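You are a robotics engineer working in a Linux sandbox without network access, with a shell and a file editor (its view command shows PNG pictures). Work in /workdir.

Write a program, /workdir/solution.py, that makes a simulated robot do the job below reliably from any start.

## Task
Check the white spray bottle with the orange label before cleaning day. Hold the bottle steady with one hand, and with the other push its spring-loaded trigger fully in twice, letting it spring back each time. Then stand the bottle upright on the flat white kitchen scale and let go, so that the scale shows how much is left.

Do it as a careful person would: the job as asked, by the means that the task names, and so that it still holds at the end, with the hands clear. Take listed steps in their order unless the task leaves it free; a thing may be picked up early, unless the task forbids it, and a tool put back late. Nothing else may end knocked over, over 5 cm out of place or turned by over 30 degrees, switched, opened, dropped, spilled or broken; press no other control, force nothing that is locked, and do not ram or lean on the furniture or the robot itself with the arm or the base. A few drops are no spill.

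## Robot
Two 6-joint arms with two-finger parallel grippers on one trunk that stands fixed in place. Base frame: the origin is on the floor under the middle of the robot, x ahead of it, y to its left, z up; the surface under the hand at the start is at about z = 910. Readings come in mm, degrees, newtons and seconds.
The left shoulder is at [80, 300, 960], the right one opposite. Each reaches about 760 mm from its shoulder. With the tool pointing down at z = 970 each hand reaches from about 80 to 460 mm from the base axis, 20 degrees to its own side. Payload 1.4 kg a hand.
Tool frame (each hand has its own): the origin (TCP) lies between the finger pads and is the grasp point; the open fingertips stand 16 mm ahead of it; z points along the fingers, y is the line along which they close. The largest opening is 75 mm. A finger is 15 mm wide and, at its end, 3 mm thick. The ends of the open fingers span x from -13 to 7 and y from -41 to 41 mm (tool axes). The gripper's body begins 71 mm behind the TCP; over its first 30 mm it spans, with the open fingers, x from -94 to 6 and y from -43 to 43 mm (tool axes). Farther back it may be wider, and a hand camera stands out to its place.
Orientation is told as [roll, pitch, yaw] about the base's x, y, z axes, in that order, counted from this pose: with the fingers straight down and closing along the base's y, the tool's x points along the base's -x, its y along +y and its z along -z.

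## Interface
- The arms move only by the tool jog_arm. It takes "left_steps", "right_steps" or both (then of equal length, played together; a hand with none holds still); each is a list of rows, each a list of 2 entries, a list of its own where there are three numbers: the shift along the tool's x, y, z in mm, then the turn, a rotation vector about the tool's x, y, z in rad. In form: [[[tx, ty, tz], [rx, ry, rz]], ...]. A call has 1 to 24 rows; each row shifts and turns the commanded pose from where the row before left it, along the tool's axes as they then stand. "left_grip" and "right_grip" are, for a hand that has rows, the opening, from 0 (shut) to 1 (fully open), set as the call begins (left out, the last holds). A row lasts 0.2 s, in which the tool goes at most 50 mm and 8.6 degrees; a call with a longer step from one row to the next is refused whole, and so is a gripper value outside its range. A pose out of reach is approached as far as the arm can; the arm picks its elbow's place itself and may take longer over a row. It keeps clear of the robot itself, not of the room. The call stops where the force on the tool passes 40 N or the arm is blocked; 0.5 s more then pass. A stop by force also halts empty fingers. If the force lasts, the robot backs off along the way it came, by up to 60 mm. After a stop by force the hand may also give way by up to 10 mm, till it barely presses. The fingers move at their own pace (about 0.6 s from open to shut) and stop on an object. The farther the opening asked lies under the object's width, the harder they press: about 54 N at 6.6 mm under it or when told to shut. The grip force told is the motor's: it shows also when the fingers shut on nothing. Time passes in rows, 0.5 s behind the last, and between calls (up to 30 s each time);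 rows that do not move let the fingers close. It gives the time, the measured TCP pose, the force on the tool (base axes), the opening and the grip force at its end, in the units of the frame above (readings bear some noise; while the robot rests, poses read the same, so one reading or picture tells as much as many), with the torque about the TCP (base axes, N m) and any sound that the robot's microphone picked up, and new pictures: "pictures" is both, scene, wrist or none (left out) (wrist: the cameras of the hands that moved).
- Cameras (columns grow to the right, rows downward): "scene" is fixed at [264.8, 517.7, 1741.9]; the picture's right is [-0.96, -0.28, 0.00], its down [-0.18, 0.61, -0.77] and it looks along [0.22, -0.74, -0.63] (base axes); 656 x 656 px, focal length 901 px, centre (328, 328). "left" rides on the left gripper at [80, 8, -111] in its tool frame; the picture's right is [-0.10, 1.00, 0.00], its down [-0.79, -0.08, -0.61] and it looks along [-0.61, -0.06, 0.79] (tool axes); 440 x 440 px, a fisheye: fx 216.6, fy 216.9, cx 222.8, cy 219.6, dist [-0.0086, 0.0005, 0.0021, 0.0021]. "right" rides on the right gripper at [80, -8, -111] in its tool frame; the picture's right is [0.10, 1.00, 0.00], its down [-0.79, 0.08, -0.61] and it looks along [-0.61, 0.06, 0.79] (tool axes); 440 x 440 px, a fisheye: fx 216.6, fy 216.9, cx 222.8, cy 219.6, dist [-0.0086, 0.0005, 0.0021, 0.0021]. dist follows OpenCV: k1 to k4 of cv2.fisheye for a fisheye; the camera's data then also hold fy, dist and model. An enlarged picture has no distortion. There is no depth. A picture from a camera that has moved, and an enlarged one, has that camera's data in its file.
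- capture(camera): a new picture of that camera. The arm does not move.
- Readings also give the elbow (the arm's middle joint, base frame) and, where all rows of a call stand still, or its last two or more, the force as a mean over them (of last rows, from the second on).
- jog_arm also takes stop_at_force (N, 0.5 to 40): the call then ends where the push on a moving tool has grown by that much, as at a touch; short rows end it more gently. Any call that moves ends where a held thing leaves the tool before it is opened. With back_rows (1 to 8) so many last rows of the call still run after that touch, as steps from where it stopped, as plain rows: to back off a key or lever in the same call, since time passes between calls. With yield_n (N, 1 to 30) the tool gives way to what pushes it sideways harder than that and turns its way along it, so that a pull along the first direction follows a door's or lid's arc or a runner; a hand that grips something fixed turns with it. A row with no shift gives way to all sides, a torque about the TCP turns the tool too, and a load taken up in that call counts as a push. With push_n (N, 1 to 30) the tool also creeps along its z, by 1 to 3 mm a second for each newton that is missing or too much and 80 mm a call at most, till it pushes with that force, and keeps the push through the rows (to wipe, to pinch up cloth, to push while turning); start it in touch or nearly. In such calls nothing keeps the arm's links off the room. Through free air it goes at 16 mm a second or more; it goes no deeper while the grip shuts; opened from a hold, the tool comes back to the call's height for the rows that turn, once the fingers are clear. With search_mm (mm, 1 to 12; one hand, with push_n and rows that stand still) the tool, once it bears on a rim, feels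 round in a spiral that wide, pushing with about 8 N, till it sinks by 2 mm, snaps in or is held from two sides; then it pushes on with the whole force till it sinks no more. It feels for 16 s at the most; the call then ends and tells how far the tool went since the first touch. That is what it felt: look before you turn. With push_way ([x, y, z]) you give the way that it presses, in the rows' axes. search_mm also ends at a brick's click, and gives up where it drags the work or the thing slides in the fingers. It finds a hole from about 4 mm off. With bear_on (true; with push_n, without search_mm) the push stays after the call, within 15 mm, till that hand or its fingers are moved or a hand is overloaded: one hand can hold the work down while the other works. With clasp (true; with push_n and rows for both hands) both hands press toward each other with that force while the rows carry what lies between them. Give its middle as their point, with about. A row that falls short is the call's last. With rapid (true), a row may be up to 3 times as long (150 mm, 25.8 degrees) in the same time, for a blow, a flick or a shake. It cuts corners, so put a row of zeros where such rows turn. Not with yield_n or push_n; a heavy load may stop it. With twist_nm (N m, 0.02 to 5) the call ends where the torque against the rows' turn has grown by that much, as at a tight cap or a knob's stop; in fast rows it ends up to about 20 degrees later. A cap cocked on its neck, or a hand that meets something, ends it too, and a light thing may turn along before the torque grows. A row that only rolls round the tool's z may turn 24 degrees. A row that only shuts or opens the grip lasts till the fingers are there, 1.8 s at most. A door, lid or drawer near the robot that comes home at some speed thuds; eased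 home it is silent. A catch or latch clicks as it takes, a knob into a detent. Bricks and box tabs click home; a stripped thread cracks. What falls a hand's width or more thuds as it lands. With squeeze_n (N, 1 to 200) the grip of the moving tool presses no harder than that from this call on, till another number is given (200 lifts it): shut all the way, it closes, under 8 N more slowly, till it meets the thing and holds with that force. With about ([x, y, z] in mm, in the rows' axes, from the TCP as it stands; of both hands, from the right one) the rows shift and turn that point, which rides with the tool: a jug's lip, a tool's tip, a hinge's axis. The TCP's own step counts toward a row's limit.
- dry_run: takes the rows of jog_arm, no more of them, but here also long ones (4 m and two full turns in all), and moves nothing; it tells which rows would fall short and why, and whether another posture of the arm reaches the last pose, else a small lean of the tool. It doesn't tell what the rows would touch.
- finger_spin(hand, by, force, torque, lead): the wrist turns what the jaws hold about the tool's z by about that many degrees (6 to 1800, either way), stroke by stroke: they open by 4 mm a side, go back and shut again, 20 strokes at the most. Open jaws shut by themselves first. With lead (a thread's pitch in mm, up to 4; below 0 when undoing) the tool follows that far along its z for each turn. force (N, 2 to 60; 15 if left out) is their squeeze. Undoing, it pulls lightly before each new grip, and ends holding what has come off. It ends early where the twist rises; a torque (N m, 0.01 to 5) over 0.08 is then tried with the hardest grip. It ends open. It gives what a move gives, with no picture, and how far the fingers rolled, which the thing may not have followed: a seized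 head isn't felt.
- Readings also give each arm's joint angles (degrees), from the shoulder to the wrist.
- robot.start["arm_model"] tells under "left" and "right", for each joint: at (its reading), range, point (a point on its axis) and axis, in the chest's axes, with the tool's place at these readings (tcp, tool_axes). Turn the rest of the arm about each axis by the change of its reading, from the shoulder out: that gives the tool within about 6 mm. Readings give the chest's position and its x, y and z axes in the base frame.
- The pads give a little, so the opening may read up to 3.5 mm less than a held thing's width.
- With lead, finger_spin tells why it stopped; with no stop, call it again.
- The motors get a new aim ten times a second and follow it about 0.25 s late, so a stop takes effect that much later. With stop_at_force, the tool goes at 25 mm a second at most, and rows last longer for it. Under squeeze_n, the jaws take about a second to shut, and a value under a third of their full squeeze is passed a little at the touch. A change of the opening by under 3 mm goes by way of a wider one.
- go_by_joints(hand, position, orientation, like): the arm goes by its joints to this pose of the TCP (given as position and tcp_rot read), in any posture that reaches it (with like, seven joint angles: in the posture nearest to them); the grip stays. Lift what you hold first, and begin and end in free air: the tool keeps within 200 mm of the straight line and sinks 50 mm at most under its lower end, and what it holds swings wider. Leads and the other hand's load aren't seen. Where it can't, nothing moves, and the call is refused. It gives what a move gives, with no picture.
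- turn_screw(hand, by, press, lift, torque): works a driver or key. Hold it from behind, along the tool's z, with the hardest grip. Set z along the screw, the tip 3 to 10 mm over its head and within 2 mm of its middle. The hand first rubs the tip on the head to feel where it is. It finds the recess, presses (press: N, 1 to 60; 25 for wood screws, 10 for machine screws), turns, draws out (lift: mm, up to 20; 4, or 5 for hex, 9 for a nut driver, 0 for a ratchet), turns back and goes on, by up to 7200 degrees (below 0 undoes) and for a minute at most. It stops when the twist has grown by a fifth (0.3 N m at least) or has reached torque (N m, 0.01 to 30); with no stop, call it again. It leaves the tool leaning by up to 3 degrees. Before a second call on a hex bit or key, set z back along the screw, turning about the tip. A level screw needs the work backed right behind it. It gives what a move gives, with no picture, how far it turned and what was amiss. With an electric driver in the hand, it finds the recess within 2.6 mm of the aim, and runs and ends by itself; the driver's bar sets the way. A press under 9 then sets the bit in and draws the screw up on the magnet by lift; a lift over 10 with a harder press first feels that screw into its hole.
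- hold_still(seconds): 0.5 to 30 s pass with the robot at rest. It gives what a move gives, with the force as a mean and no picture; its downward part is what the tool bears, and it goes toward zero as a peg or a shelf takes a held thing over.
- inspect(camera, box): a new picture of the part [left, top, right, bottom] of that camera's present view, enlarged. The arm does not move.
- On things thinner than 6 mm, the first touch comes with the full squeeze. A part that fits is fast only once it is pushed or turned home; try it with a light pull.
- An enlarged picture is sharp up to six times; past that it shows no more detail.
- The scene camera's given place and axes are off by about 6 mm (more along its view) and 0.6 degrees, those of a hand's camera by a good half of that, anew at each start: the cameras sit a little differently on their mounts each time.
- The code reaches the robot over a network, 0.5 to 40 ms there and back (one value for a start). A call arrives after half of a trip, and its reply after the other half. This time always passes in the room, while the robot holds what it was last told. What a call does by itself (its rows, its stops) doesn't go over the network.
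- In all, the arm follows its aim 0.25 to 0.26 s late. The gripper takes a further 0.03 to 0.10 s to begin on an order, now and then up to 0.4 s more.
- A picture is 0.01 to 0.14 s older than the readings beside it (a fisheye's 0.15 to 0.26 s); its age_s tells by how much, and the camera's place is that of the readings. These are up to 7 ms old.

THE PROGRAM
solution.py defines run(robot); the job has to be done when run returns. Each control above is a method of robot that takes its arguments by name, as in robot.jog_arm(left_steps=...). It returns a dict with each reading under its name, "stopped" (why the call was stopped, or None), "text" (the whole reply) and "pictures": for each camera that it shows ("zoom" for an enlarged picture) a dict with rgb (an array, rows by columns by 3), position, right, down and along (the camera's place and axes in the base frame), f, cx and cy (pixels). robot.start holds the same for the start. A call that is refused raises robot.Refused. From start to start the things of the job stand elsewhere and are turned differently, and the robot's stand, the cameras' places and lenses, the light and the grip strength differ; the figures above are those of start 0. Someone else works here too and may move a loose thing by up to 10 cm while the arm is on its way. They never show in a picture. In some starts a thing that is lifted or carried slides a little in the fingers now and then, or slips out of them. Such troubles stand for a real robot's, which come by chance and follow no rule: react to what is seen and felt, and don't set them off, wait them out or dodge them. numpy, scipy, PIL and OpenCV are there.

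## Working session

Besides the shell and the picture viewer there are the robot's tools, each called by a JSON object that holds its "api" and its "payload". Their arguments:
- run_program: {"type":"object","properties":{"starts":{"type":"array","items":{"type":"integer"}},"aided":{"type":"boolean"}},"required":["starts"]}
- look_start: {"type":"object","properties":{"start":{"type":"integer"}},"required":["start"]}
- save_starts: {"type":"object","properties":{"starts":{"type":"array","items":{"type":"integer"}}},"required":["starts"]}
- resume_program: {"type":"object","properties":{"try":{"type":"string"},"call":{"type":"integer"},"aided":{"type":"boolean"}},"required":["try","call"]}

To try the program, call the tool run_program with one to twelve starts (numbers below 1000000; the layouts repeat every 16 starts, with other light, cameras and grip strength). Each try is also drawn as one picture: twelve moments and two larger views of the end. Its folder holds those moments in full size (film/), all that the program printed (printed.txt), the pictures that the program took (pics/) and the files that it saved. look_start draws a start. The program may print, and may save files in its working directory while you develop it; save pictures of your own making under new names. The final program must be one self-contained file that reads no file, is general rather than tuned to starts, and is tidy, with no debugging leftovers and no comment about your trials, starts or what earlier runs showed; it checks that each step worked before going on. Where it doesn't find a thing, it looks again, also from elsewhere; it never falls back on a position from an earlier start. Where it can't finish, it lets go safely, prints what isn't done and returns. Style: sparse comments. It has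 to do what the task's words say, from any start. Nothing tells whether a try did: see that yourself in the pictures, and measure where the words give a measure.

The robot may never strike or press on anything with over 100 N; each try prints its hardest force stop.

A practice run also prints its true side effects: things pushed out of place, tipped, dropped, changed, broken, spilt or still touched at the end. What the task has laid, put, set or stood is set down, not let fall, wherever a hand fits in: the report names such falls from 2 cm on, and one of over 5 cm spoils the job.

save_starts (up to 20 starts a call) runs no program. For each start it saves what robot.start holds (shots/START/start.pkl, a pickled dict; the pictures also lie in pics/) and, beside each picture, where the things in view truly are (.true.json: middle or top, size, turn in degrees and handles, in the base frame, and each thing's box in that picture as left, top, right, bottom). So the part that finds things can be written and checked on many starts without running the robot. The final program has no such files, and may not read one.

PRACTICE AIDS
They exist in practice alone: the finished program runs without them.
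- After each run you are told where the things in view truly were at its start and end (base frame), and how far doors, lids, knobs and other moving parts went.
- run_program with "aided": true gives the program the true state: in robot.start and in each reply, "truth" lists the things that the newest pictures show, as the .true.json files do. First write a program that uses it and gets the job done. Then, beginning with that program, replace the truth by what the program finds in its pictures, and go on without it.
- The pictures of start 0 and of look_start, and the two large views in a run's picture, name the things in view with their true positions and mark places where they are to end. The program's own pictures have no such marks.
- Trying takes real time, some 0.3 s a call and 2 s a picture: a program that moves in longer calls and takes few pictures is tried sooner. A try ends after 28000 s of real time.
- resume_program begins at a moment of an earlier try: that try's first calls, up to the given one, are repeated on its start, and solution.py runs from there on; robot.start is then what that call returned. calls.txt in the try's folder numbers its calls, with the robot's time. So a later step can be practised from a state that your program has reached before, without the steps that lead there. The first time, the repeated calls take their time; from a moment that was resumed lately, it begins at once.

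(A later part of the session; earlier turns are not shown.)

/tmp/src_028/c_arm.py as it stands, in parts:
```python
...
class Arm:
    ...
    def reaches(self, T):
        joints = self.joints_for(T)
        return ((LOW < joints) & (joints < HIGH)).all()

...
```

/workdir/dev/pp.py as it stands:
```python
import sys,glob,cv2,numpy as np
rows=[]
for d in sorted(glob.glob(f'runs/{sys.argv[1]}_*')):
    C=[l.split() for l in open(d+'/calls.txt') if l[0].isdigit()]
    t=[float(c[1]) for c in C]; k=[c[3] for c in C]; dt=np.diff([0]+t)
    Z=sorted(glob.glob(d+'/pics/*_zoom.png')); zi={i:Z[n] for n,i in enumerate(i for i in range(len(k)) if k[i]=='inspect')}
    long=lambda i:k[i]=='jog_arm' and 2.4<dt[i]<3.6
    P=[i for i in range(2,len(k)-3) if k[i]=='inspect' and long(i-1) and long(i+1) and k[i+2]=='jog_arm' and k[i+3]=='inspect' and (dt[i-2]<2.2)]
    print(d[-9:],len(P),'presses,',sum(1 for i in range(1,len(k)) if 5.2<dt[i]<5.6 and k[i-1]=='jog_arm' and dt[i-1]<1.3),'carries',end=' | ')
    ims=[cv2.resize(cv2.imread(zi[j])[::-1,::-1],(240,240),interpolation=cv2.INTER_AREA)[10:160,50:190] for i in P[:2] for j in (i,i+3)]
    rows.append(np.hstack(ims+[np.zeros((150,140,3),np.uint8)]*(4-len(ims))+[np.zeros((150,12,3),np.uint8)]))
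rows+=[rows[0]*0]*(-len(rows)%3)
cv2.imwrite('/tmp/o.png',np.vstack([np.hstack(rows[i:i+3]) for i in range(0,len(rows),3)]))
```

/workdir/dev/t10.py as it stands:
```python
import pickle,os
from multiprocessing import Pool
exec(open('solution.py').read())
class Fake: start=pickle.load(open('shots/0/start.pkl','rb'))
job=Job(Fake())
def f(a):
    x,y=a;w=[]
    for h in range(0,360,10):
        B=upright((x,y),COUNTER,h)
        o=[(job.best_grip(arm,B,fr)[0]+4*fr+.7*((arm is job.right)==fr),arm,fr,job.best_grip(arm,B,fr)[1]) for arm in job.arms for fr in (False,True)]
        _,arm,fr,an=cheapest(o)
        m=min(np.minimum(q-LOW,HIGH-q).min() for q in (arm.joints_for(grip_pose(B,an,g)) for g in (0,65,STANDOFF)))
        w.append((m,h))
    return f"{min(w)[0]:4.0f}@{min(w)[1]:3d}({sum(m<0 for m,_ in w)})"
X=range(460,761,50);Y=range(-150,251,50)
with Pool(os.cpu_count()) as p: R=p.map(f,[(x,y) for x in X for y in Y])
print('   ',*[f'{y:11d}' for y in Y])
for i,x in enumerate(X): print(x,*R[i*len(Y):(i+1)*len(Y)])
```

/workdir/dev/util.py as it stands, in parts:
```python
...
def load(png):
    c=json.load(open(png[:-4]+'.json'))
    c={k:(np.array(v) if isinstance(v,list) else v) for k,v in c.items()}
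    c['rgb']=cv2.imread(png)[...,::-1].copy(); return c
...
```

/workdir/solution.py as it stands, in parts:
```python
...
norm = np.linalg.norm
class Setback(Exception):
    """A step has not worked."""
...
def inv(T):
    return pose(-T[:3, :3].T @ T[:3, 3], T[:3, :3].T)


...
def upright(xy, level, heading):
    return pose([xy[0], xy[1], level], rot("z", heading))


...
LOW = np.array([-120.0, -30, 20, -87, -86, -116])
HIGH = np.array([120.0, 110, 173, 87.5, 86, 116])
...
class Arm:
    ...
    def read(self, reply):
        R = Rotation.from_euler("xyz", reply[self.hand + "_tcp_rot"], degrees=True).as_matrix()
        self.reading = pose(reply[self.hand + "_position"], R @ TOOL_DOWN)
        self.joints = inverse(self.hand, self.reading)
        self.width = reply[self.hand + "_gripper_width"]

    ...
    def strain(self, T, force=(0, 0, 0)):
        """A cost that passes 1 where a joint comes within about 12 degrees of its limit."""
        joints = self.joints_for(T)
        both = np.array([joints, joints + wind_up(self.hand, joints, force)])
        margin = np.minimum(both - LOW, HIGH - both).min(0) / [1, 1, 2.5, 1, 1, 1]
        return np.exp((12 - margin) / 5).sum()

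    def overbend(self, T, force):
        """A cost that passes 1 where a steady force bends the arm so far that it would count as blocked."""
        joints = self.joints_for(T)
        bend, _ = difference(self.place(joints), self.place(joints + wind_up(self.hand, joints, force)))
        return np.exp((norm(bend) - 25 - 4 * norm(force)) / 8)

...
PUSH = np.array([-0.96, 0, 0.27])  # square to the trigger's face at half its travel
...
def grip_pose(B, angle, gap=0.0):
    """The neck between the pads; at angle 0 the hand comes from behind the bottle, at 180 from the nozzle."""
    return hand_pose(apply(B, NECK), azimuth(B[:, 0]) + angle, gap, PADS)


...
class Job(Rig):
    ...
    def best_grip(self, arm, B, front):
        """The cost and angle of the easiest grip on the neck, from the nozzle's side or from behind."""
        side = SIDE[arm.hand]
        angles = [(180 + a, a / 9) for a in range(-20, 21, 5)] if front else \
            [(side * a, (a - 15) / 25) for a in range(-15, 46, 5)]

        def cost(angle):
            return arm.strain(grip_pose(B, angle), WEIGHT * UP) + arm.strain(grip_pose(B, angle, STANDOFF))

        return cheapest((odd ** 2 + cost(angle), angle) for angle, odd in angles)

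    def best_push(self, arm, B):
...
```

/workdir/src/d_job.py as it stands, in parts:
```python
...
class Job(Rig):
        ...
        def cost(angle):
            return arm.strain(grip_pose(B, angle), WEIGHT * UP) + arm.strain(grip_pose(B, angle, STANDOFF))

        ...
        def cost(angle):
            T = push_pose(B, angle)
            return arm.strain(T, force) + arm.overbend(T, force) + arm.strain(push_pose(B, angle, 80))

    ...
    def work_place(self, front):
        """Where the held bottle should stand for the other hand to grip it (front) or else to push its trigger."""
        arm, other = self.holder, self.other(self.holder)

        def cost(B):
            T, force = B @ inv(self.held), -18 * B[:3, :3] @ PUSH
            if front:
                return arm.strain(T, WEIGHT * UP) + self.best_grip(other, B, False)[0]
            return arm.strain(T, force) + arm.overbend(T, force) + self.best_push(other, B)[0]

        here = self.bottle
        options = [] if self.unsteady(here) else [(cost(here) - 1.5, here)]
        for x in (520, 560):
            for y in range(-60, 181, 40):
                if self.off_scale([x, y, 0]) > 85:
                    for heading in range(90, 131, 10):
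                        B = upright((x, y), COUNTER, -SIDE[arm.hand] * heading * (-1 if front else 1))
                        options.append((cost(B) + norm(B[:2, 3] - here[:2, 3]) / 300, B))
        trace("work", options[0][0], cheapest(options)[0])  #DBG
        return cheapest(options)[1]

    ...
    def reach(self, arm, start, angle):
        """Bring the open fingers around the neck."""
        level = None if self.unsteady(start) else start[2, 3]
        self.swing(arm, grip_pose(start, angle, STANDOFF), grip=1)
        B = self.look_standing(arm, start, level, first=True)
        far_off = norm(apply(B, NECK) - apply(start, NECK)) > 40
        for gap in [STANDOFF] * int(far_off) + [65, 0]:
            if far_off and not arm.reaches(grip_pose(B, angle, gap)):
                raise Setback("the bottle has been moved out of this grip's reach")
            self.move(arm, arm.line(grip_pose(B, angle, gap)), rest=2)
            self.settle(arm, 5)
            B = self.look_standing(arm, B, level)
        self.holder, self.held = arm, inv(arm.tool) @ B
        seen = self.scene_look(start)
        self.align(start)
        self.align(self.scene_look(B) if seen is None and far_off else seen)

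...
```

View /tmp/o.png

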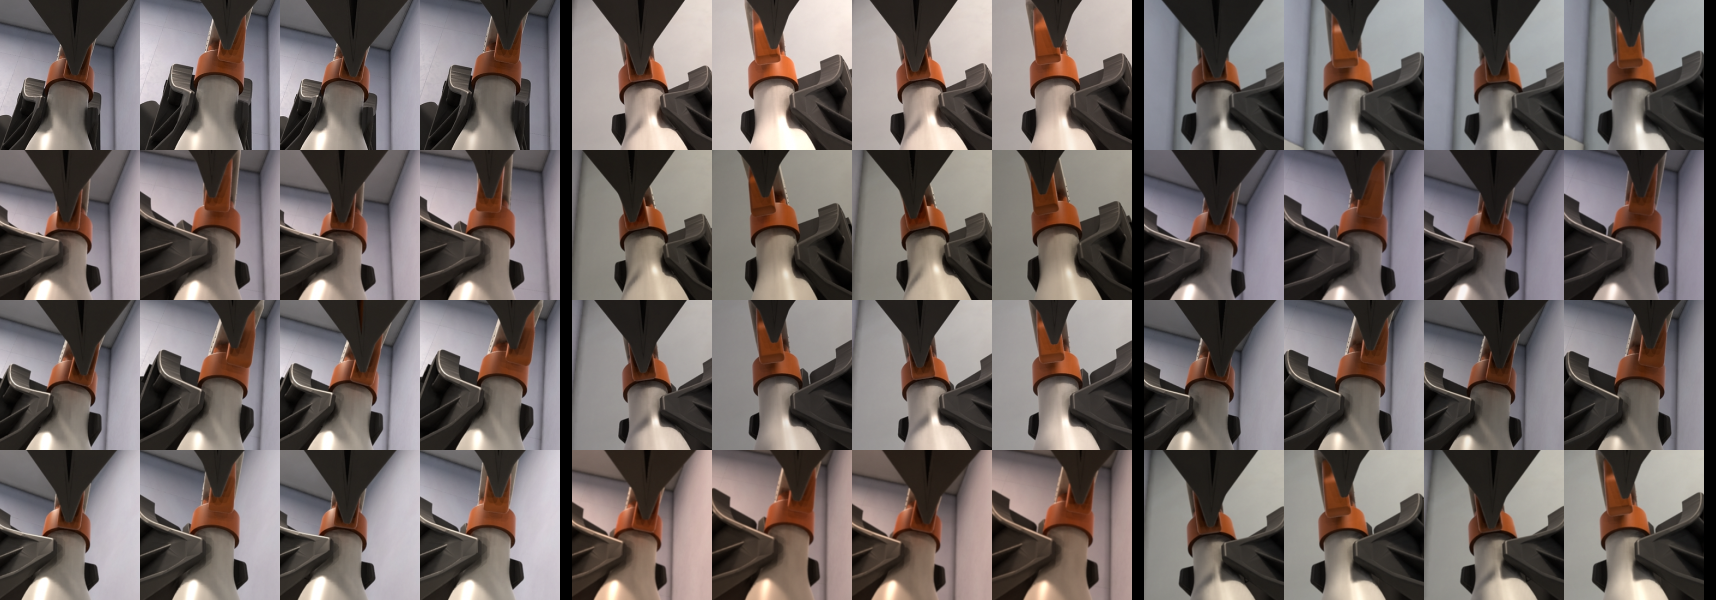

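```bash
cd /workdir; cmp <(cat src/[a-d]_*.py | grep -v '#DBG') solution.py && echo same; python - <<'E'
import pickle
exec(open('solution.py').read())
class Fake: start=pickle.load(open('shots/0/start.pkl','rb'))
job=Job(Fake())
arm,other=job.right,job.left
for a in (-15,0,15,30,45,60,70):
    B0=upright((0,0),910,0); held=inv(grip_pose(B0,-a))@B0; out=[]
    for x in (520,560,580,600,620):
        o=[]
        for y in range(-60,181,40):
            for h in range(90,131,10):
                B=upright((x,y),910,h); T=B@inv(held); F=-18*B[:3,:3]@PUSH
                o.append((arm.strain(T,F)+arm.overbend(T,F)+job.best_push(other,B)[0],y,h))
        c=min(o); c2=min(v for v in o if v[1]>=100); out.append(f"x{x}: {c[0]:.1f} y{c[1]} h{c[2]} / y>=100 {c2[0]:.1f}")
    print(a,' | '.join(out))
E
sed 's/range(-15, 46, 5)/range(-15, 66, 5)/' solution.py > /tmp/s2.py; sed "s#open('solution.py')#open('/tmp/s2.py')#; s/X=range(460,761,50)/X=range(660,761,50)/" dev/t10.py > /tmp/t10.py; OMP_NUM_THREADS=1 OPENBLAS_NUM_THREADS=1 python /tmp/t10.py
```

```text
same
-15 x520: 9.5 y100 h90 / y>=100 9.5 | x560: 25.8 y100 h90 / y>=100 25.8 | x580: 25.9 y100 h90 / y>=100 25.9 | x600: 26.0 y100 h90 / y>=100 26.0 | x620: 26.4 y100 h90 / y>=100 26.4
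0 x520: 3.9 y20 h90 / y>=100 5.1 | x560: 4.1 y20 h90 / y>=100 6.5 | x580: 4.4 y20 h90 / y>=100 7.2 | x600: 5.2 y20 h90 / y>=100 11.9 | x620: 8.0 y-20 h90 / y>=100 23.3
15 x520: 2.0 y-60 h90 / y>=100 3.5 | x560: 2.2 y-60 h90 / y>=100 4.8 | x580: 2.4 y-60 h90 / y>=100 6.0 | x600: 2.8 y-60 h90 / y>=100 8.8 | x620: 3.5 y-60 h90 / y>=100 12.5
30 x520: 1.1 y-60 h100 / y>=100 4.2 | x560: 1.3 y-60 h100 / y>=100 7.3 | x580: 1.7 y-60 h100 / y>=100 11.2 | x600: 2.5 y-60 h100 / y>=100 20.5 | x620: 3.7 y-60 h100 / y>=100 26.4
45 x520: 1.5 y-60 h110 / y>=100 10.0 | x560: 2.6 y-60 h110 / y>=100 18.8 | x580: 3.5 y-60 h120 / y>=100 27.5 | x600: 4.4 y-60 h120 / y>=100 41.3 | x620: 5.9 y-60 h120 / y>=100 68.8
60 x520: 3.0 y-60 h130 / y>=100 32.6 | x560: 3.9 y-60 h130 / y>=100 91.7 | x580: 4.9 y-60 h130 / y>=100 166.0 | x600: 6.6 y-60 h130 / y>=100 283.9 | x620: 9.2 y-60 h130 / y>=100 444.1
70 x520: 5.1 y-60 h130 / y>=100 34.8 | x560: 8.8 y-60 h130 / y>=100 105.9 | x580: 12.5 y-60 h130 / y>=100 199.3 | x600: 18.3 y-60 h130 / y>=100 387.9 | x620: 27.4 y-60 h130 / y>=100 776.5
           -150        -100         -50           0          50         100         150         200         250
660   12@250(0)   18@ 90(0)   18@100(0)   24@240(0)   18@240(0)   16@210(0)   12@110(0)   -6@ 70(3)   -6@ 70(3)
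710   -6@270(4)    3@270(0)   23@130(0)   24@120(0)   23@100(0)    3@ 90(0)   -6@ 60(4)   -6@ 70(3)   -6@ 70(3)
760   -6@120(8)   -6@120(11)   -6@120(14)   -6@100(6)   -6@ 30(14)   -6@ 40(11)   -6@ 50(8)   -6@ 50(7)   -6@ 60(6)
```

```bash
cd /workdir; python - <<'E'
p='src/d_job.py'; s=open(p).read()
def rep(a,b):
    global s
    assert s.count(a)==1,(s.count(a),a); s=s.replace(a,b)
rep('''        for x in (520, 560):
''','''        for x in (520, 550, 580):
            edge = np.exp((self.scale[0, 3] - 55 - x) / 12)  # the counter may end right before the scale
''')
rep('''options.append((cost(B) + norm(''','''options.append((cost(B) + edge + norm(''')
rep('''            if far_off and not arm.reaches(grip_pose(B, angle, gap)):
                raise Setback("the bottle has been moved out of this grip's reach")
''','''            if not arm.reaches(grip_pose(B, angle, gap)):
                raise Setback("the bottle stands out of this grip's reach")
''')
open(p,'w').write(s)
p='src/c_arm.py'; s=open(p).read()
rep('''((LOW < joints) & (joints < HIGH)).all()''','''((LOW - 1 < joints) & (joints < HIGH + 1)).all()''')
open(p,'w').write(s)
E
./build.sh final; awk 'length>120{print FNR": "length}' solution.py
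```

```text
1146 solution.py
```

{"api": "run_program", "payload": {"starts": [2003,2005,2006,2007,2010,2026,2008,2015,2004,2013]}}

```text
start 2003: the program ran to its end; ended at 128 s after 96 calls; force stops 0; side effects: none; picture: runs/029_start2003/film.png
truly, at the start (base frame, mm): spray bottle middle [581.0, -15.0, 1045.0], turned 77.0 degrees; spray bottle trigger middle [573.0, -51.0, 1135.0], turned to -0.0 degrees (shut 0.0, open 20.0); kitchen scale pan top [528.0, -234.0, 928.0], turned -90.0 degrees; kitchen scale tare button middle [424.0, -289.0, 929.0], slid to -0.0 (shut 0.0, open 2.0); kitchen scale middle [510.0, -234.0, 919.0], turned -90.0 degrees; laundry detergent middle [810.0, -330.0, 1051.0], turned -98.0 degrees; washing machine program dial middle [384.0, -137.0, 776.0], turned to 0.0 degrees (shut 0.0, open 315.0); lid middle [810.0, -330.0, 1176.0], turned -98.0 degrees; measuring jug middle [750.0, -65.0, 982.0], turned -120.0 degrees; washing machine soap drawer middle [475.0, 44.0, 770.0], slid to 0.0 (shut 0.0, open 200.0)
truly, at the end (base frame, mm): spray bottle middle [524.0, -228.0, 1063.0], turned 32.0 degrees; spray bottle trigger middle [492.0, -247.0, 1153.0], turned to -0.0 degrees (shut 0.0, open 20.0); kitchen scale pan top [528.0, -234.0, 928.0], turned -90.0 degrees; kitchen scale tare button middle [424.0, -289.0, 929.0], slid to -0.0 (shut 0.0, open 2.0); kitchen scale middle [510.0, -234.0, 919.0], turned -90.0 degrees; washing machine program dial middle [384.0, -137.0, 776.0], turned to 0.0 degrees (shut 0.0, open 315.0); washing machine soap drawer middle [475.0, 44.0, 770.0], slid to 0.0 (shut 0.0, open 200.0); laundry detergent middle [810.0, -330.0, 1051.0], turned -98.0 degrees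; measuring jug middle [750.0, -65.0, 982.0], turned -120.0 degrees; lid middle [810.0, -330.0, 1176.0], turned -98.0 degrees
truly, parts that move: spray bottle trigger turns from 0 (shut) to 20 (open) degrees: -0 at the start, -0 to 20 on the way, -0 at the end; kitchen scale tare button slides from 0 (shut) to 2 (open) mm: -0 at the start, -0 to -0 on the way, -0 at the end; washing machine program dial turns from 0 (shut) to 315 (open) degrees: 0 at the start, 0 to 0 on the way, 0 at the end; washing machine soap drawer slides from 0 (shut) to 200 (open) mm: 0 at the start, 0 to 0 on the way, 0 at the end; washer inlet tap turns from 0 (shut) to 90 (open) degrees: 90 at the start, 90 to 90 on the way, 90 at the end; washer mains rocker turns from -7 (shut) to 7 (open) degrees: 7 at the start, 7 to 7 on the way, 7 at the end
Done: the trigger was pushed twice and the bottle stands on the scale.

start 2005: the program ran to its end; ended at 108 s after 84 calls; force stops 0; side effects: none; picture: runs/029_start2005/film.png
truly, at the start (base frame, mm): spray bottle middle [612.0, 129.0, 1045.0], turned 77.0 degrees; spray bottle trigger middle [604.0, 93.0, 1135.0], turned to -0.0 degrees (shut 0.0, open 20.0); kitchen scale pan top [578.0, -170.0, 928.0], turned -90.0 degrees; kitchen scale tare button middle [474.0, -225.0, 929.0], slid to -0.0 (shut 0.0, open 2.0); washing machine power button middle [442.0, -342.0, 760.0], slid to -0.0 (shut 0.0, open 2.0); washing machine program dial middle [434.0, -187.0, 776.0], turned to 0.0 degrees (shut 0.0, open 315.0); washing machine start button middle [442.0, -447.0, 760.0], slid to -0.0 (shut 0.0, open 2.0); kitchen scale middle [560.0, -170.0, 919.0], turned -90.0 degrees; washing machine soap drawer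 middle [525.0, -6.0, 770.0], slid to 0.0 (shut 0.0, open 200.0)
truly, at the end (base frame, mm): spray bottle middle [566.0, -172.0, 1063.0], turned 47.0 degrees; spray bottle trigger middle [541.0, -198.0, 1153.0], turned to -0.0 degrees (shut 0.0, open 20.0); kitchen scale pan top [578.0, -170.0, 928.0], turned -90.0 degrees; kitchen scale tare button middle [474.0, -225.0, 929.0], slid to -0.0 (shut 0.0, open 2.0); kitchen scale middle [560.0, -170.0, 919.0], turned -90.0 degrees; washing machine power button middle [442.0, -342.0, 760.0], slid to -0.0 (shut 0.0, open 2.0); washing machine program dial middle [434.0, -187.0, 776.0], turned to 0.0 degrees (shut 0.0, open 315.0); washing machine start button middle [442.0, -447.0, 760.0], slid to -0.0 (shut 0.0, open 2.0); washing machine soap drawer middle [525.0, -6.0, 770.0], slid to 0.0 (shut 0.0, open 200.0)
truly, parts that move: spray bottle trigger turns from 0 (shut) to 20 (open) degrees: -0 at the start, -0 to 20 on the way, -0 at the end; kitchen scale tare button slides from 0 (shut) to 2 (open) mm: -0 at the start, -0 to -0 on the way, -0 at the end; washing machine power button slides from 0 (shut) to 2 (open) mm: -0 at the start, -0 to -0 on the way, -0 at the end; washing machine program dial turns from 0 (shut) to 315 (open) degrees: 0 at the start, 0 to 0 on the way, 0 at the end; washing machine start button slides from 0 (shut) to 2 (open) mm: -0 at the start, -0 to -0 on the way, -0 at the end; washing machine soap drawer slides from 0 (shut) to 200 (open) mm: 0 at the start, 0 to 0 on the way, 0 at the end; tap spout turns from 0 (shut) to 60 (open) degrees: 0 at the start, 0 to 0 on the way, 0 at the end; tap lever turns from 0 (shut) to 40 (open) degrees: -0 at the start, -0 to -0 on the way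, -0 at the end
Done: the trigger was pushed twice and the bottle stands on the scale.

start 2006: the program ran to its end; ended at 89 s after 71 calls; force stops 0; side effects: none; picture: runs/029_start2006/film.png
truly, at the start (base frame, mm): spray bottle middle [548.0, 89.0, 1045.0], turned -55.0 degrees; spray bottle trigger middle [526.0, 119.0, 1135.0], turned to -0.0 degrees (shut 0.0, open 20.0); kitchen scale pan top [528.0, -98.0, 928.0], turned -90.0 degrees; kitchen scale tare button middle [424.0, -153.0, 929.0], slid to -0.0 (shut 0.0, open 2.0); kitchen scale middle [510.0, -98.0, 919.0], turned -90.0 degrees; laundry detergent middle [810.0, -330.0, 1051.0], turned -98.0 degrees; washing machine program dial middle [384.0, -137.0, 776.0], turned to 0.0 degrees (shut 0.0, open 315.0); lid middle [810.0, -330.0, 1176.0], turned -98.0 degrees; washing machine soap drawer middle [475.0, 44.0, 770.0], slid to 0.0 (shut 0.0, open 200.0)
truly, at the end (base frame, mm): spray bottle middle [522.0, -93.0, 1063.0], turned -71.0 degrees; spray bottle trigger middle [510.0, -58.0, 1153.0], turned to -0.0 degrees (shut 0.0, open 20.0); kitchen scale pan top [528.0, -98.0, 928.0], turned -90.0 degrees; kitchen scale tare button middle [424.0, -153.0, 929.0], slid to -0.0 (shut 0.0, open 2.0); kitchen scale middle [510.0, -98.0, 919.0], turned -90.0 degrees; washing machine program dial middle [384.0, -137.0, 776.0], turned to 0.0 degrees (shut 0.0, open 315.0); washing machine soap drawer middle [475.0, 44.0, 770.0], slid to 0.0 (shut 0.0, open 200.0); measuring jug middle [750.0, 72.0, 982.0], turned -120.0 degrees; laundry detergent middle [810.0, -330.0, 1051.0], turned -98.0 degrees
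truly, parts that move: spray bottle trigger turns from 0 (shut) to 20 (open) degrees: -0 at the start, -0 to 20 on the way, -0 at the end; kitchen scale tare button slides from 0 (shut) to 2 (open) mm: -0 at the start, -0 to -0 on the way, -0 at the end; washing machine program dial turns from 0 (shut) to 315 (open) degrees: 0 at the start, 0 to 0 on the way, 0 at the end; washing machine soap drawer slides from 0 (shut) to 200 (open) mm: 0 at the start, 0 to 0 on the way, 0 at the end; washer inlet tap turns from 0 (shut) to 90 (open) degrees: 90 at the start, 90 to 90 on the way, 90 at the end; washer mains rocker turns from -7 (shut) to 7 (open) degrees: 7 at the start, 7 to 7 on the way, 7 at the end
Done: the trigger was pushed twice and the bottle stands on the scale.

start 2007: the program ran to its end; ended at 111 s after 88 calls; force stops 0; side effects: none; picture: runs/029_start2007/film.png
truly, at the start (base frame, mm): spray bottle middle [549.0, 4.0, 1045.0], turned -112.0 degrees; spray bottle trigger middle [562.0, 38.0, 1135.0], turned to -0.0 degrees (shut 0.0, open 20.0); kitchen scale pan top [528.0, -203.0, 928.0], turned -90.0 degrees; kitchen scale tare button middle [424.0, -258.0, 929.0], slid to -0.0 (shut 0.0, open 2.0); kitchen scale middle [510.0, -203.0, 919.0], turned -90.0 degrees; laundry detergent middle [810.0, -330.0, 1051.0], turned -98.0 degrees; lid middle [810.0, -330.0, 1176.0], turned -98.0 degrees; measuring jug middle [750.0, -33.0, 982.0], turned -120.0 degrees; washing machine soap drawer middle [475.0, 44.0, 770.0], slid to 0.0 (shut 0.0, open 200.0)
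truly, at the end (base frame, mm): spray bottle middle [527.0, -199.0, 1063.0], turned -132.0 degrees; spray bottle trigger middle [551.0, -171.0, 1153.0], turned to -0.0 degrees (shut 0.0, open 20.0); kitchen scale pan top [528.0, -203.0, 928.0], turned -90.0 degrees; kitchen scale tare button middle [424.0, -258.0, 929.0], slid to -0.0 (shut 0.0, open 2.0); kitchen scale middle [510.0, -203.0, 919.0], turned -90.0 degrees; washing machine power button middle [392.0, -292.0, 760.0], slid to -0.0 (shut 0.0, open 2.0); washing machine start button middle [392.0, -397.0, 760.0], slid to -0.0 (shut 0.0, open 2.0); washing machine program dial middle [384.0, -137.0, 776.0], turned to 0.0 degrees (shut 0.0, open 315.0); washing machine soap drawer middle [475.0, 44.0, 770.0], slid to 0.0 (shut 0.0, open 200.0); laundry detergent middle [810.0, -330.0, 1051.0], turned -98.0 degrees
truly, parts that move: spray bottle trigger turns from 0 (shut) to 20 (open) degrees: -0 at the start, -0 to 20 on the way, -0 at the end; kitchen scale tare button slides from 0 (shut) to 2 (open) mm: -0 at the start, -0 to -0 on the way, -0 at the end; washing machine soap drawer slides from 0 (shut) to 200 (open) mm: 0 at the start, 0 to 0 on the way, 0 at the end; washer inlet tap turns from 0 (shut) to 90 (open) degrees: 90 at the start, 90 to 90 on the way, 90 at the end; washer mains rocker turns from -7 (shut) to 7 (open) degrees: 7 at the start, 7 to 7 on the way, 7 at the end; washing machine power button slides from 0 (shut) to 2 (open) mm: -0 at the start, -0 to -0 on the way, -0 at the end; washing machine start button slides from 0 (shut) to 2 (open) mm: -0 at the start, -0 to -0 on the way, -0 at the end; washing machine program dial turns from 0 (shut) to 315 (open) degrees: 0 at the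 start, 0 to 0 on the way, 0 at the end
Done: the trigger was pushed twice and the bottle stands on the scale.

start 2010: the program ran to its end; ended at 145 s after 115 calls; force stops 0; side effects: none; picture: runs/029_start2010/film.png
truly, at the start (base frame, mm): spray bottle middle [566.0, 40.0, 1045.0], turned 8.0 degrees; spray bottle trigger middle [529.0, 34.0, 1135.0], turned to -0.0 degrees (shut 0.0, open 20.0); kitchen scale pan top [578.0, -127.0, 928.0], turned -90.0 degrees; washing machine power button middle [442.0, -292.0, 760.0], slid to -0.0 (shut 0.0, open 2.0); washing machine start button middle [442.0, -397.0, 760.0], slid to -0.0 (shut 0.0, open 2.0); kitchen scale tare button middle [474.0, -182.0, 929.0], slid to -0.0 (shut 0.0, open 2.0); washing machine program dial middle [434.0, -137.0, 776.0], turned to 0.0 degrees (shut 0.0, open 315.0); kitchen scale middle [560.0, -127.0, 919.0], turned -90.0 degrees; washing machine soap drawer middle [525.0, 44.0, 770.0], slid to 0.0 (shut 0.0, open 200.0)
truly, at the end (base frame, mm): spray bottle middle [579.0, -124.0, 1063.0], turned -91.0 degrees; spray bottle trigger middle [579.0, -88.0, 1153.0], turned to -0.0 degrees (shut 0.0, open 20.0); kitchen scale pan top [578.0, -127.0, 928.0], turned -90.0 degrees; kitchen scale tare button middle [474.0, -182.0, 929.0], slid to -0.0 (shut 0.0, open 2.0); washing machine power button middle [442.0, -292.0, 760.0], slid to -0.0 (shut 0.0, open 2.0); kitchen scale middle [560.0, -127.0, 919.0], turned -90.0 degrees; washing machine start button middle [442.0, -397.0, 760.0], slid to -0.0 (shut 0.0, open 2.0); washing machine program dial middle [434.0, -137.0, 776.0], turned to 0.0 degrees (shut 0.0, open 315.0); washing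 machine soap drawer middle [525.0, 44.0, 770.0], slid to 0.0 (shut 0.0, open 200.0)
truly, parts that move: spray bottle trigger turns from 0 (shut) to 20 (open) degrees: -0 at the start, -0 to 20 on the way, -0 at the end; washing machine power button slides from 0 (shut) to 2 (open) mm: -0 at the start, -0 to -0 on the way, -0 at the end; washing machine start button slides from 0 (shut) to 2 (open) mm: -0 at the start, -0 to -0 on the way, -0 at the end; kitchen scale tare button slides from 0 (shut) to 2 (open) mm: -0 at the start, -0 to -0 on the way, -0 at the end; washing machine program dial turns from 0 (shut) to 315 (open) degrees: 0 at the start, 0 to 0 on the way, 0 at the end; washing machine soap drawer slides from 0 (shut) to 200 (open) mm: 0 at the start, 0 to 0 on the way, 0 at the end; washer inlet tap turns from 0 (shut) to 90 (open) degrees: 90 at the start, 90 to 90 on the way, 90 at the end; washer mains rocker turns from -7 (shut) to 7 (open) degrees: 7 at the start, 7 to 7 on the way, 7 at the end
Done: the trigger was pushed twice and the bottle stands on the scale.

start 2026: the program ran to its end; ended at 137 s after 110 calls; force stops 0; side effects: none; picture: runs/029_start2026/film.png
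truly, at the start (base frame, mm): spray bottle middle [566.0, 40.0, 1045.0], turned 8.0 degrees; spray bottle trigger middle [529.0, 34.0, 1135.0], turned to -0.0 degrees (shut 0.0, open 20.0); kitchen scale pan top [578.0, -127.0, 928.0], turned -90.0 degrees; washing machine power button middle [442.0, -292.0, 760.0], slid to -0.0 (shut 0.0, open 2.0); washing machine start button middle [442.0, -397.0, 760.0], slid to -0.0 (shut 0.0, open 2.0); kitchen scale tare button middle [474.0, -182.0, 929.0], slid to -0.0 (shut 0.0, open 2.0); washing machine program dial middle [434.0, -137.0, 776.0], turned to 0.0 degrees (shut 0.0, open 315.0); kitchen scale middle [560.0, -127.0, 919.0], turned -90.0 degrees; washing machine soap drawer middle [525.0, 44.0, 770.0], slid to 0.0 (shut 0.0, open 200.0)
truly, at the end (base frame, mm): spray bottle middle [571.0, -123.0, 1063.0], turned -95.0 degrees; spray bottle trigger middle [574.0, -86.0, 1153.0], turned to -0.0 degrees (shut 0.0, open 20.0); kitchen scale pan top [578.0, -127.0, 928.0], turned -90.0 degrees; kitchen scale tare button middle [474.0, -182.0, 929.0], slid to -0.0 (shut 0.0, open 2.0); kitchen scale middle [560.0, -127.0, 919.0], turned -90.0 degrees; washing machine power button middle [442.0, -292.0, 760.0], slid to -0.0 (shut 0.0, open 2.0); washing machine start button middle [442.0, -397.0, 760.0], slid to -0.0 (shut 0.0, open 2.0); washing machine program dial middle [434.0, -137.0, 776.0], turned to 0.0 degrees (shut 0.0, open 315.0); washing machine soap drawer middle [525.0, 44.0, 770.0], slid to 0.0 (shut 0.0, open 200.0)
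truly, parts that move: spray bottle trigger turns from 0 (shut) to 20 (open) degrees: -0 at the start, -0 to 20 on the way, -0 at the end; washing machine power button slides from 0 (shut) to 2 (open) mm: -0 at the start, -0 to -0 on the way, -0 at the end; washing machine start button slides from 0 (shut) to 2 (open) mm: -0 at the start, -0 to -0 on the way, -0 at the end; kitchen scale tare button slides from 0 (shut) to 2 (open) mm: -0 at the start, -0 to -0 on the way, -0 at the end; washing machine program dial turns from 0 (shut) to 315 (open) degrees: 0 at the start, 0 to 0 on the way, 0 at the end; washing machine soap drawer slides from 0 (shut) to 200 (open) mm: 0 at the start, 0 to 0 on the way, 0 at the end; washer inlet tap turns from 0 (shut) to 90 (open) degrees: 90 at the start, 90 to 90 on the way, 90 at the end; washer mains rocker turns from -7 (shut) to 7 (open) degrees: 7 at the start, 7 to 7 on the way, 7 at the end
Done: the trigger was pushed twice and the bottle stands on the scale.

start 2008: the program ran to its end; ended at 135 s after 111 calls; force stops 0; side effects: none; picture: runs/029_start2008/film.png
truly, at the start (base frame, mm): spray bottle middle [555.0, 180.0, 1045.0], turned 137.0 degrees; spray bottle trigger middle [582.0, 155.0, 1135.0], turned to -0.0 degrees (shut 0.0, open 20.0); kitchen scale pan top [578.0, -138.0, 928.0], turned -90.0 degrees; washing machine power button middle [442.0, -342.0, 760.0], slid to -0.0 (shut 0.0, open 2.0); washing machine program dial middle [434.0, -187.0, 776.0], turned to 0.0 degrees (shut 0.0, open 315.0); kitchen scale tare button middle [474.0, -193.0, 929.0], slid to -0.0 (shut 0.0, open 2.0); washing machine start button middle [442.0, -447.0, 760.0], slid to -0.0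 (shut 0.0, open 2.0); kitchen scale middle [560.0, -138.0, 919.0], turned -90.0 degrees; washing machine soap drawer middle [525.0, -6.0, 770.0], slid to 0.0 (shut 0.0, open 200.0)
truly, at the end (base frame, mm): spray bottle middle [574.0, -134.0, 1063.0], turned 65.0 degrees; kitchen scale pan top [578.0, -138.0, 928.0], turned -90.0 degrees; kitchen scale tare button middle [474.0, -193.0, 929.0], slid to -0.0 (shut 0.0, open 2.0); washing machine power button middle [442.0, -342.0, 760.0], slid to -0.0 (shut 0.0, open 2.0); washing machine program dial middle [434.0, -187.0, 776.0], turned to 0.0 degrees (shut 0.0, open 315.0); kitchen scale middle [560.0, -138.0, 919.0], turned -90.0 degrees; washing machine start button middle [442.0, -447.0, 760.0], slid to -0.0 (shut 0.0, open 2.0); washing machine soap drawer middle [525.0, -6.0, 770.0], slid to 0.0 (shut 0.0, open 200.0)
truly, parts that move: spray bottle trigger turns from 0 (shut) to 20 (open) degrees: -0 at the start, -0 to 20 on the way, -0 at the end; washing machine power button slides from 0 (shut) to 2 (open) mm: -0 at the start, -0 to -0 on the way, -0 at the end; washing machine program dial turns from 0 (shut) to 315 (open) degrees: 0 at the start, 0 to 0 on the way, 0 at the end; kitchen scale tare button slides from 0 (shut) to 2 (open) mm: -0 at the start, -0 to -0 on the way, -0 at the end; washing machine start button slides from 0 (shut) to 2 (open) mm: -0 at the start, -0 to -0 on the way, -0 at the end; washing machine soap drawer slides from 0 (shut) to 200 (open) mm: 0 at the start, 0 to 0 on the way, 0 at the end; tap spout turns from 0 (shut) to 60 (open) degrees: 0 at the start, 0 to 0 on the way, 0 at the end; washer mains rocker turns from -7 (shut) to 7 (open) degrees: 7 at the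 start, 7 to 7 on the way, 7 at the end
Done: the trigger was pushed twice and the bottle stands on the scale.

start 2015: the program ran to its end; ended at 94 s after 77 calls; force stops 0; side effects: none; picture: runs/029_start2015/film.png
truly, at the start (base frame, mm): spray bottle middle [690.0, 41.0, 1045.0], turned -94.0 degrees; spray bottle trigger middle [693.0, 78.0, 1135.0], turned to -0.0 degrees (shut 0.0, open 20.0); kitchen scale pan top [617.0, -150.0, 928.0], turned -90.0 degrees; washing machine power button middle [442.0, -292.0, 760.0], slid to -0.0 (shut 0.0, open 2.0); washing machine start button middle [442.0, -397.0, 760.0], slid to -0.0 (shut 0.0, open 2.0); kitchen scale tare button middle [513.0, -205.0, 929.0], slid to -0.0 (shut 0.0, open 2.0); washing machine program dial middle [434.0, -137.0, 776.0], turned to 0.0 degrees (shut 0.0, open 315.0); kitchen scale middle [599.0, -150.0, 919.0], turned -90.0 degrees; washing machine soap drawer middle [525.0, 44.0, 770.0], slid to 0.0 (shut 0.0, open 200.0)
truly, at the end (base frame, mm): spray bottle middle [619.0, -146.0, 1063.0], turned -96.0 degrees; spray bottle trigger middle [623.0, -110.0, 1153.0], turned to -0.0 degrees (shut 0.0, open 20.0); kitchen scale pan top [617.0, -150.0, 928.0], turned -90.0 degrees; kitchen scale tare button middle [513.0, -205.0, 929.0], slid to -0.0 (shut 0.0, open 2.0); washing machine power button middle [442.0, -292.0, 760.0], slid to -0.0 (shut 0.0, open 2.0); washing machine start button middle [442.0, -397.0, 760.0], slid to -0.0 (shut 0.0, open 2.0); kitchen scale middle [599.0, -150.0, 919.0], turned -90.0 degrees; washing machine program dial middle [434.0, -137.0, 776.0], turned to 0.0 degrees (shut 0.0, open 315.0); washing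 machine soap drawer middle [525.0, 44.0, 770.0], slid to 0.0 (shut 0.0, open 200.0)
truly, parts that move: spray bottle trigger turns from 0 (shut) to 20 (open) degrees: -0 at the start, -0 to 20 on the way, -0 at the end; washing machine power button slides from 0 (shut) to 2 (open) mm: -0 at the start, -0 to -0 on the way, -0 at the end; washing machine start button slides from 0 (shut) to 2 (open) mm: -0 at the start, -0 to -0 on the way, -0 at the end; kitchen scale tare button slides from 0 (shut) to 2 (open) mm: -0 at the start, -0 to -0 on the way, -0 at the end; washing machine program dial turns from 0 (shut) to 315 (open) degrees: 0 at the start, 0 to 0 on the way, 0 at the end; washing machine soap drawer slides from 0 (shut) to 200 (open) mm: 0 at the start, 0 to 0 on the way, 0 at the end; washer inlet tap turns from 0 (shut) to 90 (open) degrees: 90 at the start, 90 to 90 on the way, 90 at the end; washer mains rocker turns from -7 (shut) to 7 (open) degrees: 7 at the start, 7 to 7 on the way, 7 at the end
Done: the trigger was pushed twice and the bottle stands on the scale.

start 2004: the program ran to its end; ended at 133 s after 112 calls; force stops 0; side effects: none; picture: runs/029_start2004/film.png
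truly, at the start (base frame, mm): spray bottle middle [583.0, 139.0, 1045.0], turned -1.0 degrees; spray bottle trigger middle [546.0, 140.0, 1135.0], turned to -0.0 degrees (shut 0.0, open 20.0); kitchen scale pan top [578.0, -155.0, 928.0], turned -90.0 degrees; washing machine power button middle [442.0, -342.0, 760.0], slid to -0.0 (shut 0.0, open 2.0); kitchen scale tare button middle [474.0, -210.0, 929.0], slid to -0.0 (shut 0.0, open 2.0); washing machine program dial middle [434.0, -187.0, 776.0], turned to 0.0 degrees (shut 0.0, open 315.0); washing machine start button middle [442.0, -447.0, 760.0], slid to -0.0 (shut 0.0, open 2.0); kitchen scale middle [560.0, -155.0, 919.0], turned -90.0 degrees; washing machine soap drawer middle [525.0, -6.0, 770.0], slid to 0.0 (shut 0.0, open 200.0)
truly, at the end (base frame, mm): spray bottle middle [577.0, -156.0, 1063.0], turned -90.0 degrees; spray bottle trigger middle [577.0, -119.0, 1153.0], turned to -0.0 degrees (shut 0.0, open 20.0); kitchen scale pan top [578.0, -155.0, 928.0], turned -90.0 degrees; kitchen scale tare button middle [474.0, -210.0, 929.0], slid to -0.0 (shut 0.0, open 2.0); kitchen scale middle [560.0, -155.0, 919.0], turned -90.0 degrees; washing machine power button middle [442.0, -342.0, 760.0], slid to -0.0 (shut 0.0, open 2.0); washing machine program dial middle [434.0, -187.0, 776.0], turned to 0.0 degrees (shut 0.0, open 315.0); washing machine start button middle [442.0, -447.0, 760.0], slid to -0.0 (shut 0.0, open 2.0); washing machine soap drawer middle [525.0, -6.0, 770.0], slid to 0.0 (shut 0.0, open 200.0)
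truly, parts that move: spray bottle trigger turns from 0 (shut) to 20 (open) degrees: -0 at the start, -0 to 20 on the way, -0 at the end; washing machine power button slides from 0 (shut) to 2 (open) mm: -0 at the start, -0 to -0 on the way, -0 at the end; kitchen scale tare button slides from 0 (shut) to 2 (open) mm: -0 at the start, -0 to -0 on the way, -0 at the end; washing machine program dial turns from 0 (shut) to 315 (open) degrees: 0 at the start, 0 to 0 on the way, 0 at the end; washing machine start button slides from 0 (shut) to 2 (open) mm: -0 at the start, -0 to -0 on the way, -0 at the end; washing machine soap drawer slides from 0 (shut) to 200 (open) mm: 0 at the start, 0 to 0 on the way, 0 at the end; washer mains rocker turns from -7 (shut) to 7 (open) degrees: 7 at the start, 7 to 7 on the way, 7 at the end; washer inlet tap turns from 0 (shut) to 90 (open) degrees: 90 at the start, 90 to 90 on the way, 90 at the end
Done: the trigger was pushed twice and the bottle stands on the scale.

start 2013: the program ran to its end; ended at 147 s after 116 calls; force stops 0; side effects: none; picture: runs/029_start2013/film.png
truly, at the start (base frame, mm): spray bottle middle [583.0, 35.0, 1045.0], turned 35.0 degrees; spray bottle trigger middle [553.0, 13.0, 1135.0], turned to -0.0 degrees (shut 0.0, open 20.0); kitchen scale pan top [578.0, -256.0, 928.0], turned -90.0 degrees; kitchen scale tare button middle [474.0, -311.0, 929.0], slid to -0.0 (shut 0.0, open 2.0); washing machine power button middle [442.0, -292.0, 760.0], slid to -0.0 (shut 0.0, open 2.0); washing machine start button middle [442.0, -397.0, 760.0], slid to -0.0 (shut 0.0, open 2.0); washing machine program dial middle [434.0, -137.0, 776.0], turned to 0.0 degrees (shut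 0.0, open 315.0); kitchen scale middle [560.0, -256.0, 919.0], turned -90.0 degrees; washing machine soap drawer middle [525.0, 44.0, 770.0], slid to 0.0 (shut 0.0, open 200.0)
truly, at the end (base frame, mm): spray bottle middle [573.0, -251.0, 1063.0], turned 28.0 degrees; spray bottle trigger middle [541.0, -268.0, 1153.0], turned to -0.0 degrees (shut 0.0, open 20.0); kitchen scale pan top [578.0, -256.0, 928.0], turned -90.0 degrees; kitchen scale tare button middle [474.0, -311.0, 929.0], slid to -0.0 (shut 0.0, open 2.0); kitchen scale middle [560.0, -256.0, 919.0], turned -90.0 degrees; washing machine power button middle [442.0, -292.0, 760.0], slid to -0.0 (shut 0.0, open 2.0); washing machine start button middle [442.0, -397.0, 760.0], slid to -0.0 (shut 0.0, open 2.0); washing machine program dial middle [434.0, -137.0, 776.0], turned to 0.0 degrees (shut 0.0, open 315.0); washing machine soap drawer middle [525.0, 44.0, 770.0], slid to 0.0 (shut 0.0, open 200.0)
truly, parts that move: spray bottle trigger turns from 0 (shut) to 20 (open) degrees: -0 at the start, -0 to 20 on the way, -0 at the end; kitchen scale tare button slides from 0 (shut) to 2 (open) mm: -0 at the start, -0 to -0 on the way, -0 at the end; washing machine power button slides from 0 (shut) to 2 (open) mm: -0 at the start, -0 to -0 on the way, -0 at the end; washing machine start button slides from 0 (shut) to 2 (open) mm: -0 at the start, -0 to -0 on the way, -0 at the end; washing machine program dial turns from 0 (shut) to 315 (open) degrees: 0 at the start, 0 to 0 on the way, 0 at the end; washing machine soap drawer slides from 0 (shut) to 200 (open) mm: 0 at the start, 0 to 0 on the way, 0 at the end; washer inlet tap turns from 0 (shut) to 90 (open) degrees: 90 at the start,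 90 to 90 on the way, 90 at the end; washer mains rocker turns from -7 (shut) to 7 (open) degrees: 7 at the start, 7 to 7 on the way, 7 at the end
Done: the trigger was pushed twice and the bottle stands on the scale.
```

```bash
cd /workdir; cp -r src /tmp/src_029; python dev/pp.py 029; echo; python - <<'E'
import cv2,glob,numpy as np
top=cv2.imread('/tmp/o.png')
ims=[cv2.resize(cv2.imread(sorted(glob.glob(d+'/pics/*_scene.png'))[-1]),(343,343),interpolation=cv2.INTER_AREA) for d in sorted(glob.glob('runs/029_*'))]
bot=np.vstack([np.hstack(ims[:5]),np.hstack(ims[5:])])
cv2.imwrite('/tmp/o2.png',np.vstack([top[:,:1715],bot]))
E
cmp solution.py runs/029_start2013/solution.py && echo "solution.py is the version that ran"; grep -n "#" solution.py | grep -v -- '-----' | cut -c1-130; grep -n -i "open(\|trace\|truth\|dbg\|pickle" solution.py; cat runs/029_*/printed.txt | sort | uniq -c
```

```text
start2003 2 presses, 3 carries | start2004 2 presses, 3 carries | start2005 2 presses, 2 carries | start2006 2 presses, 2 carries | start2007 2 presses, 3 carries | start2008 2 presses, 2 carries | start2010 2 presses, 4 carries | start2013 2 presses, 3 carries | start2015 2 presses, 2 carries | start2026 2 presses, 3 carries | 
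solution.py is the version that ran
95:STIFFNESS = np.array([80e3, 80e3, 80e3, 10e3, 10e3, 10e3])  # N mm per radian
96:FRICTION = np.array([0.22, 0.7, 0.45, 0.45, 0.35, 0.4])  # degrees by which a moving joint trails
266:PAN = np.array([18.0, 0, 0])  # the scale's x runs from its display toward the pan
303:# Its frame: the origin under its foot, z up the neck, x toward the nozzle.
508:        self.offsets = np.zeros(6)  # true joint angles less their readings
509:        self.drift = np.zeros(3)  # to the places that the scene camera gives
681:RIGHT_HAND_RANGE = (600, -180), (250, 320)  # its middle and half its size on the counter
685:NECK_OPENING = 0.31  # squeezes the neck, yet cannot catch the narrower head after a slip
690:PUSH = np.array([-0.96, 0, 0.27])  # square to the trigger's face at half its travel
730:        self.seen = None  # the bottle where a hand's camera saw it last
732:        self.held = None  # the bottle in the holder's tool frame
733:        self.stood = None  # where it last stood flat
736:    # Finding things
839:    # Planning
874:            edge = np.exp((self.scale[0, 3] - 55 - x) / 12)  # the counter may end right before the scale
889:    # Handling the bottle
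1046:    # The steps of the job
1134:    for attempt in range(ATTEMPTS + 3):  # the extra rounds only let go
     10 Done: the trigger was pushed twice and the bottle stands on the scale.
```

View /tmp/o2.png

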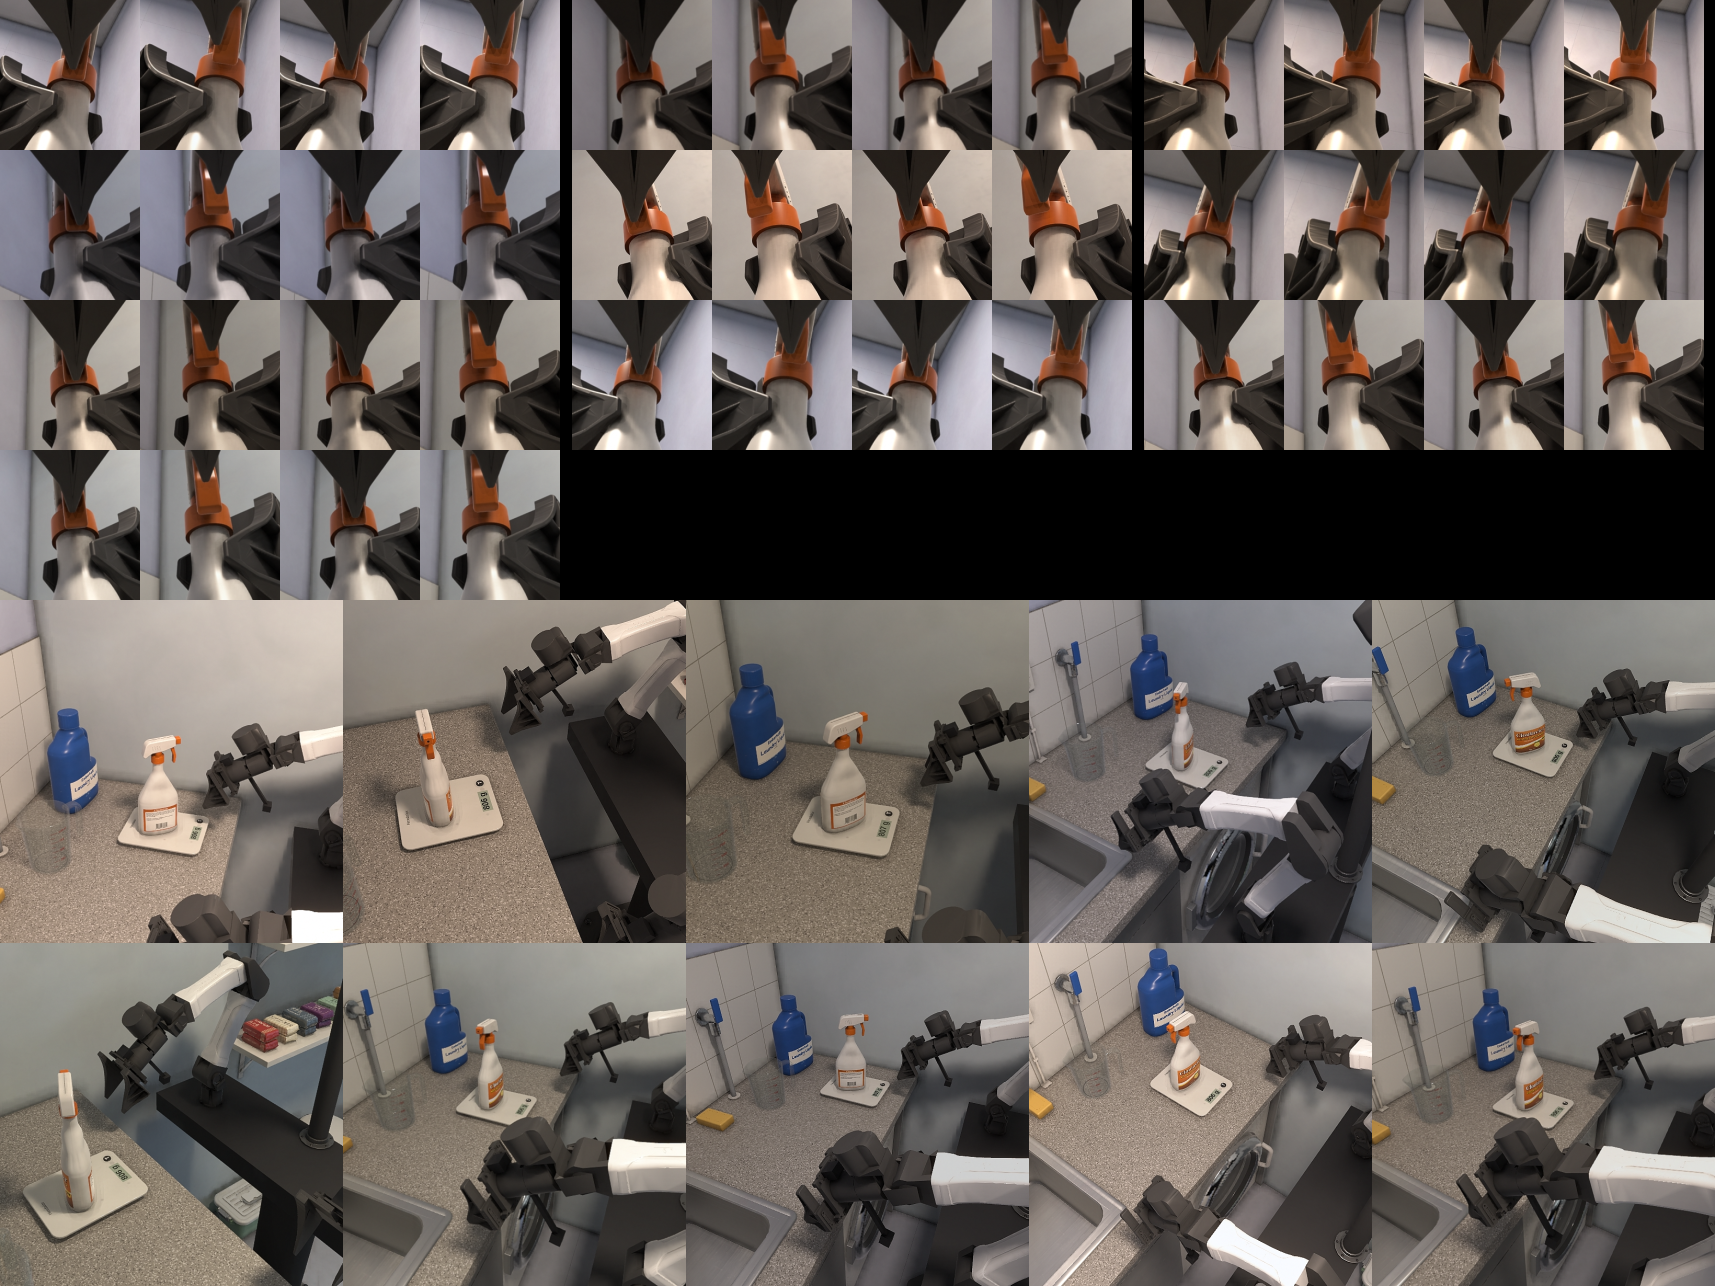

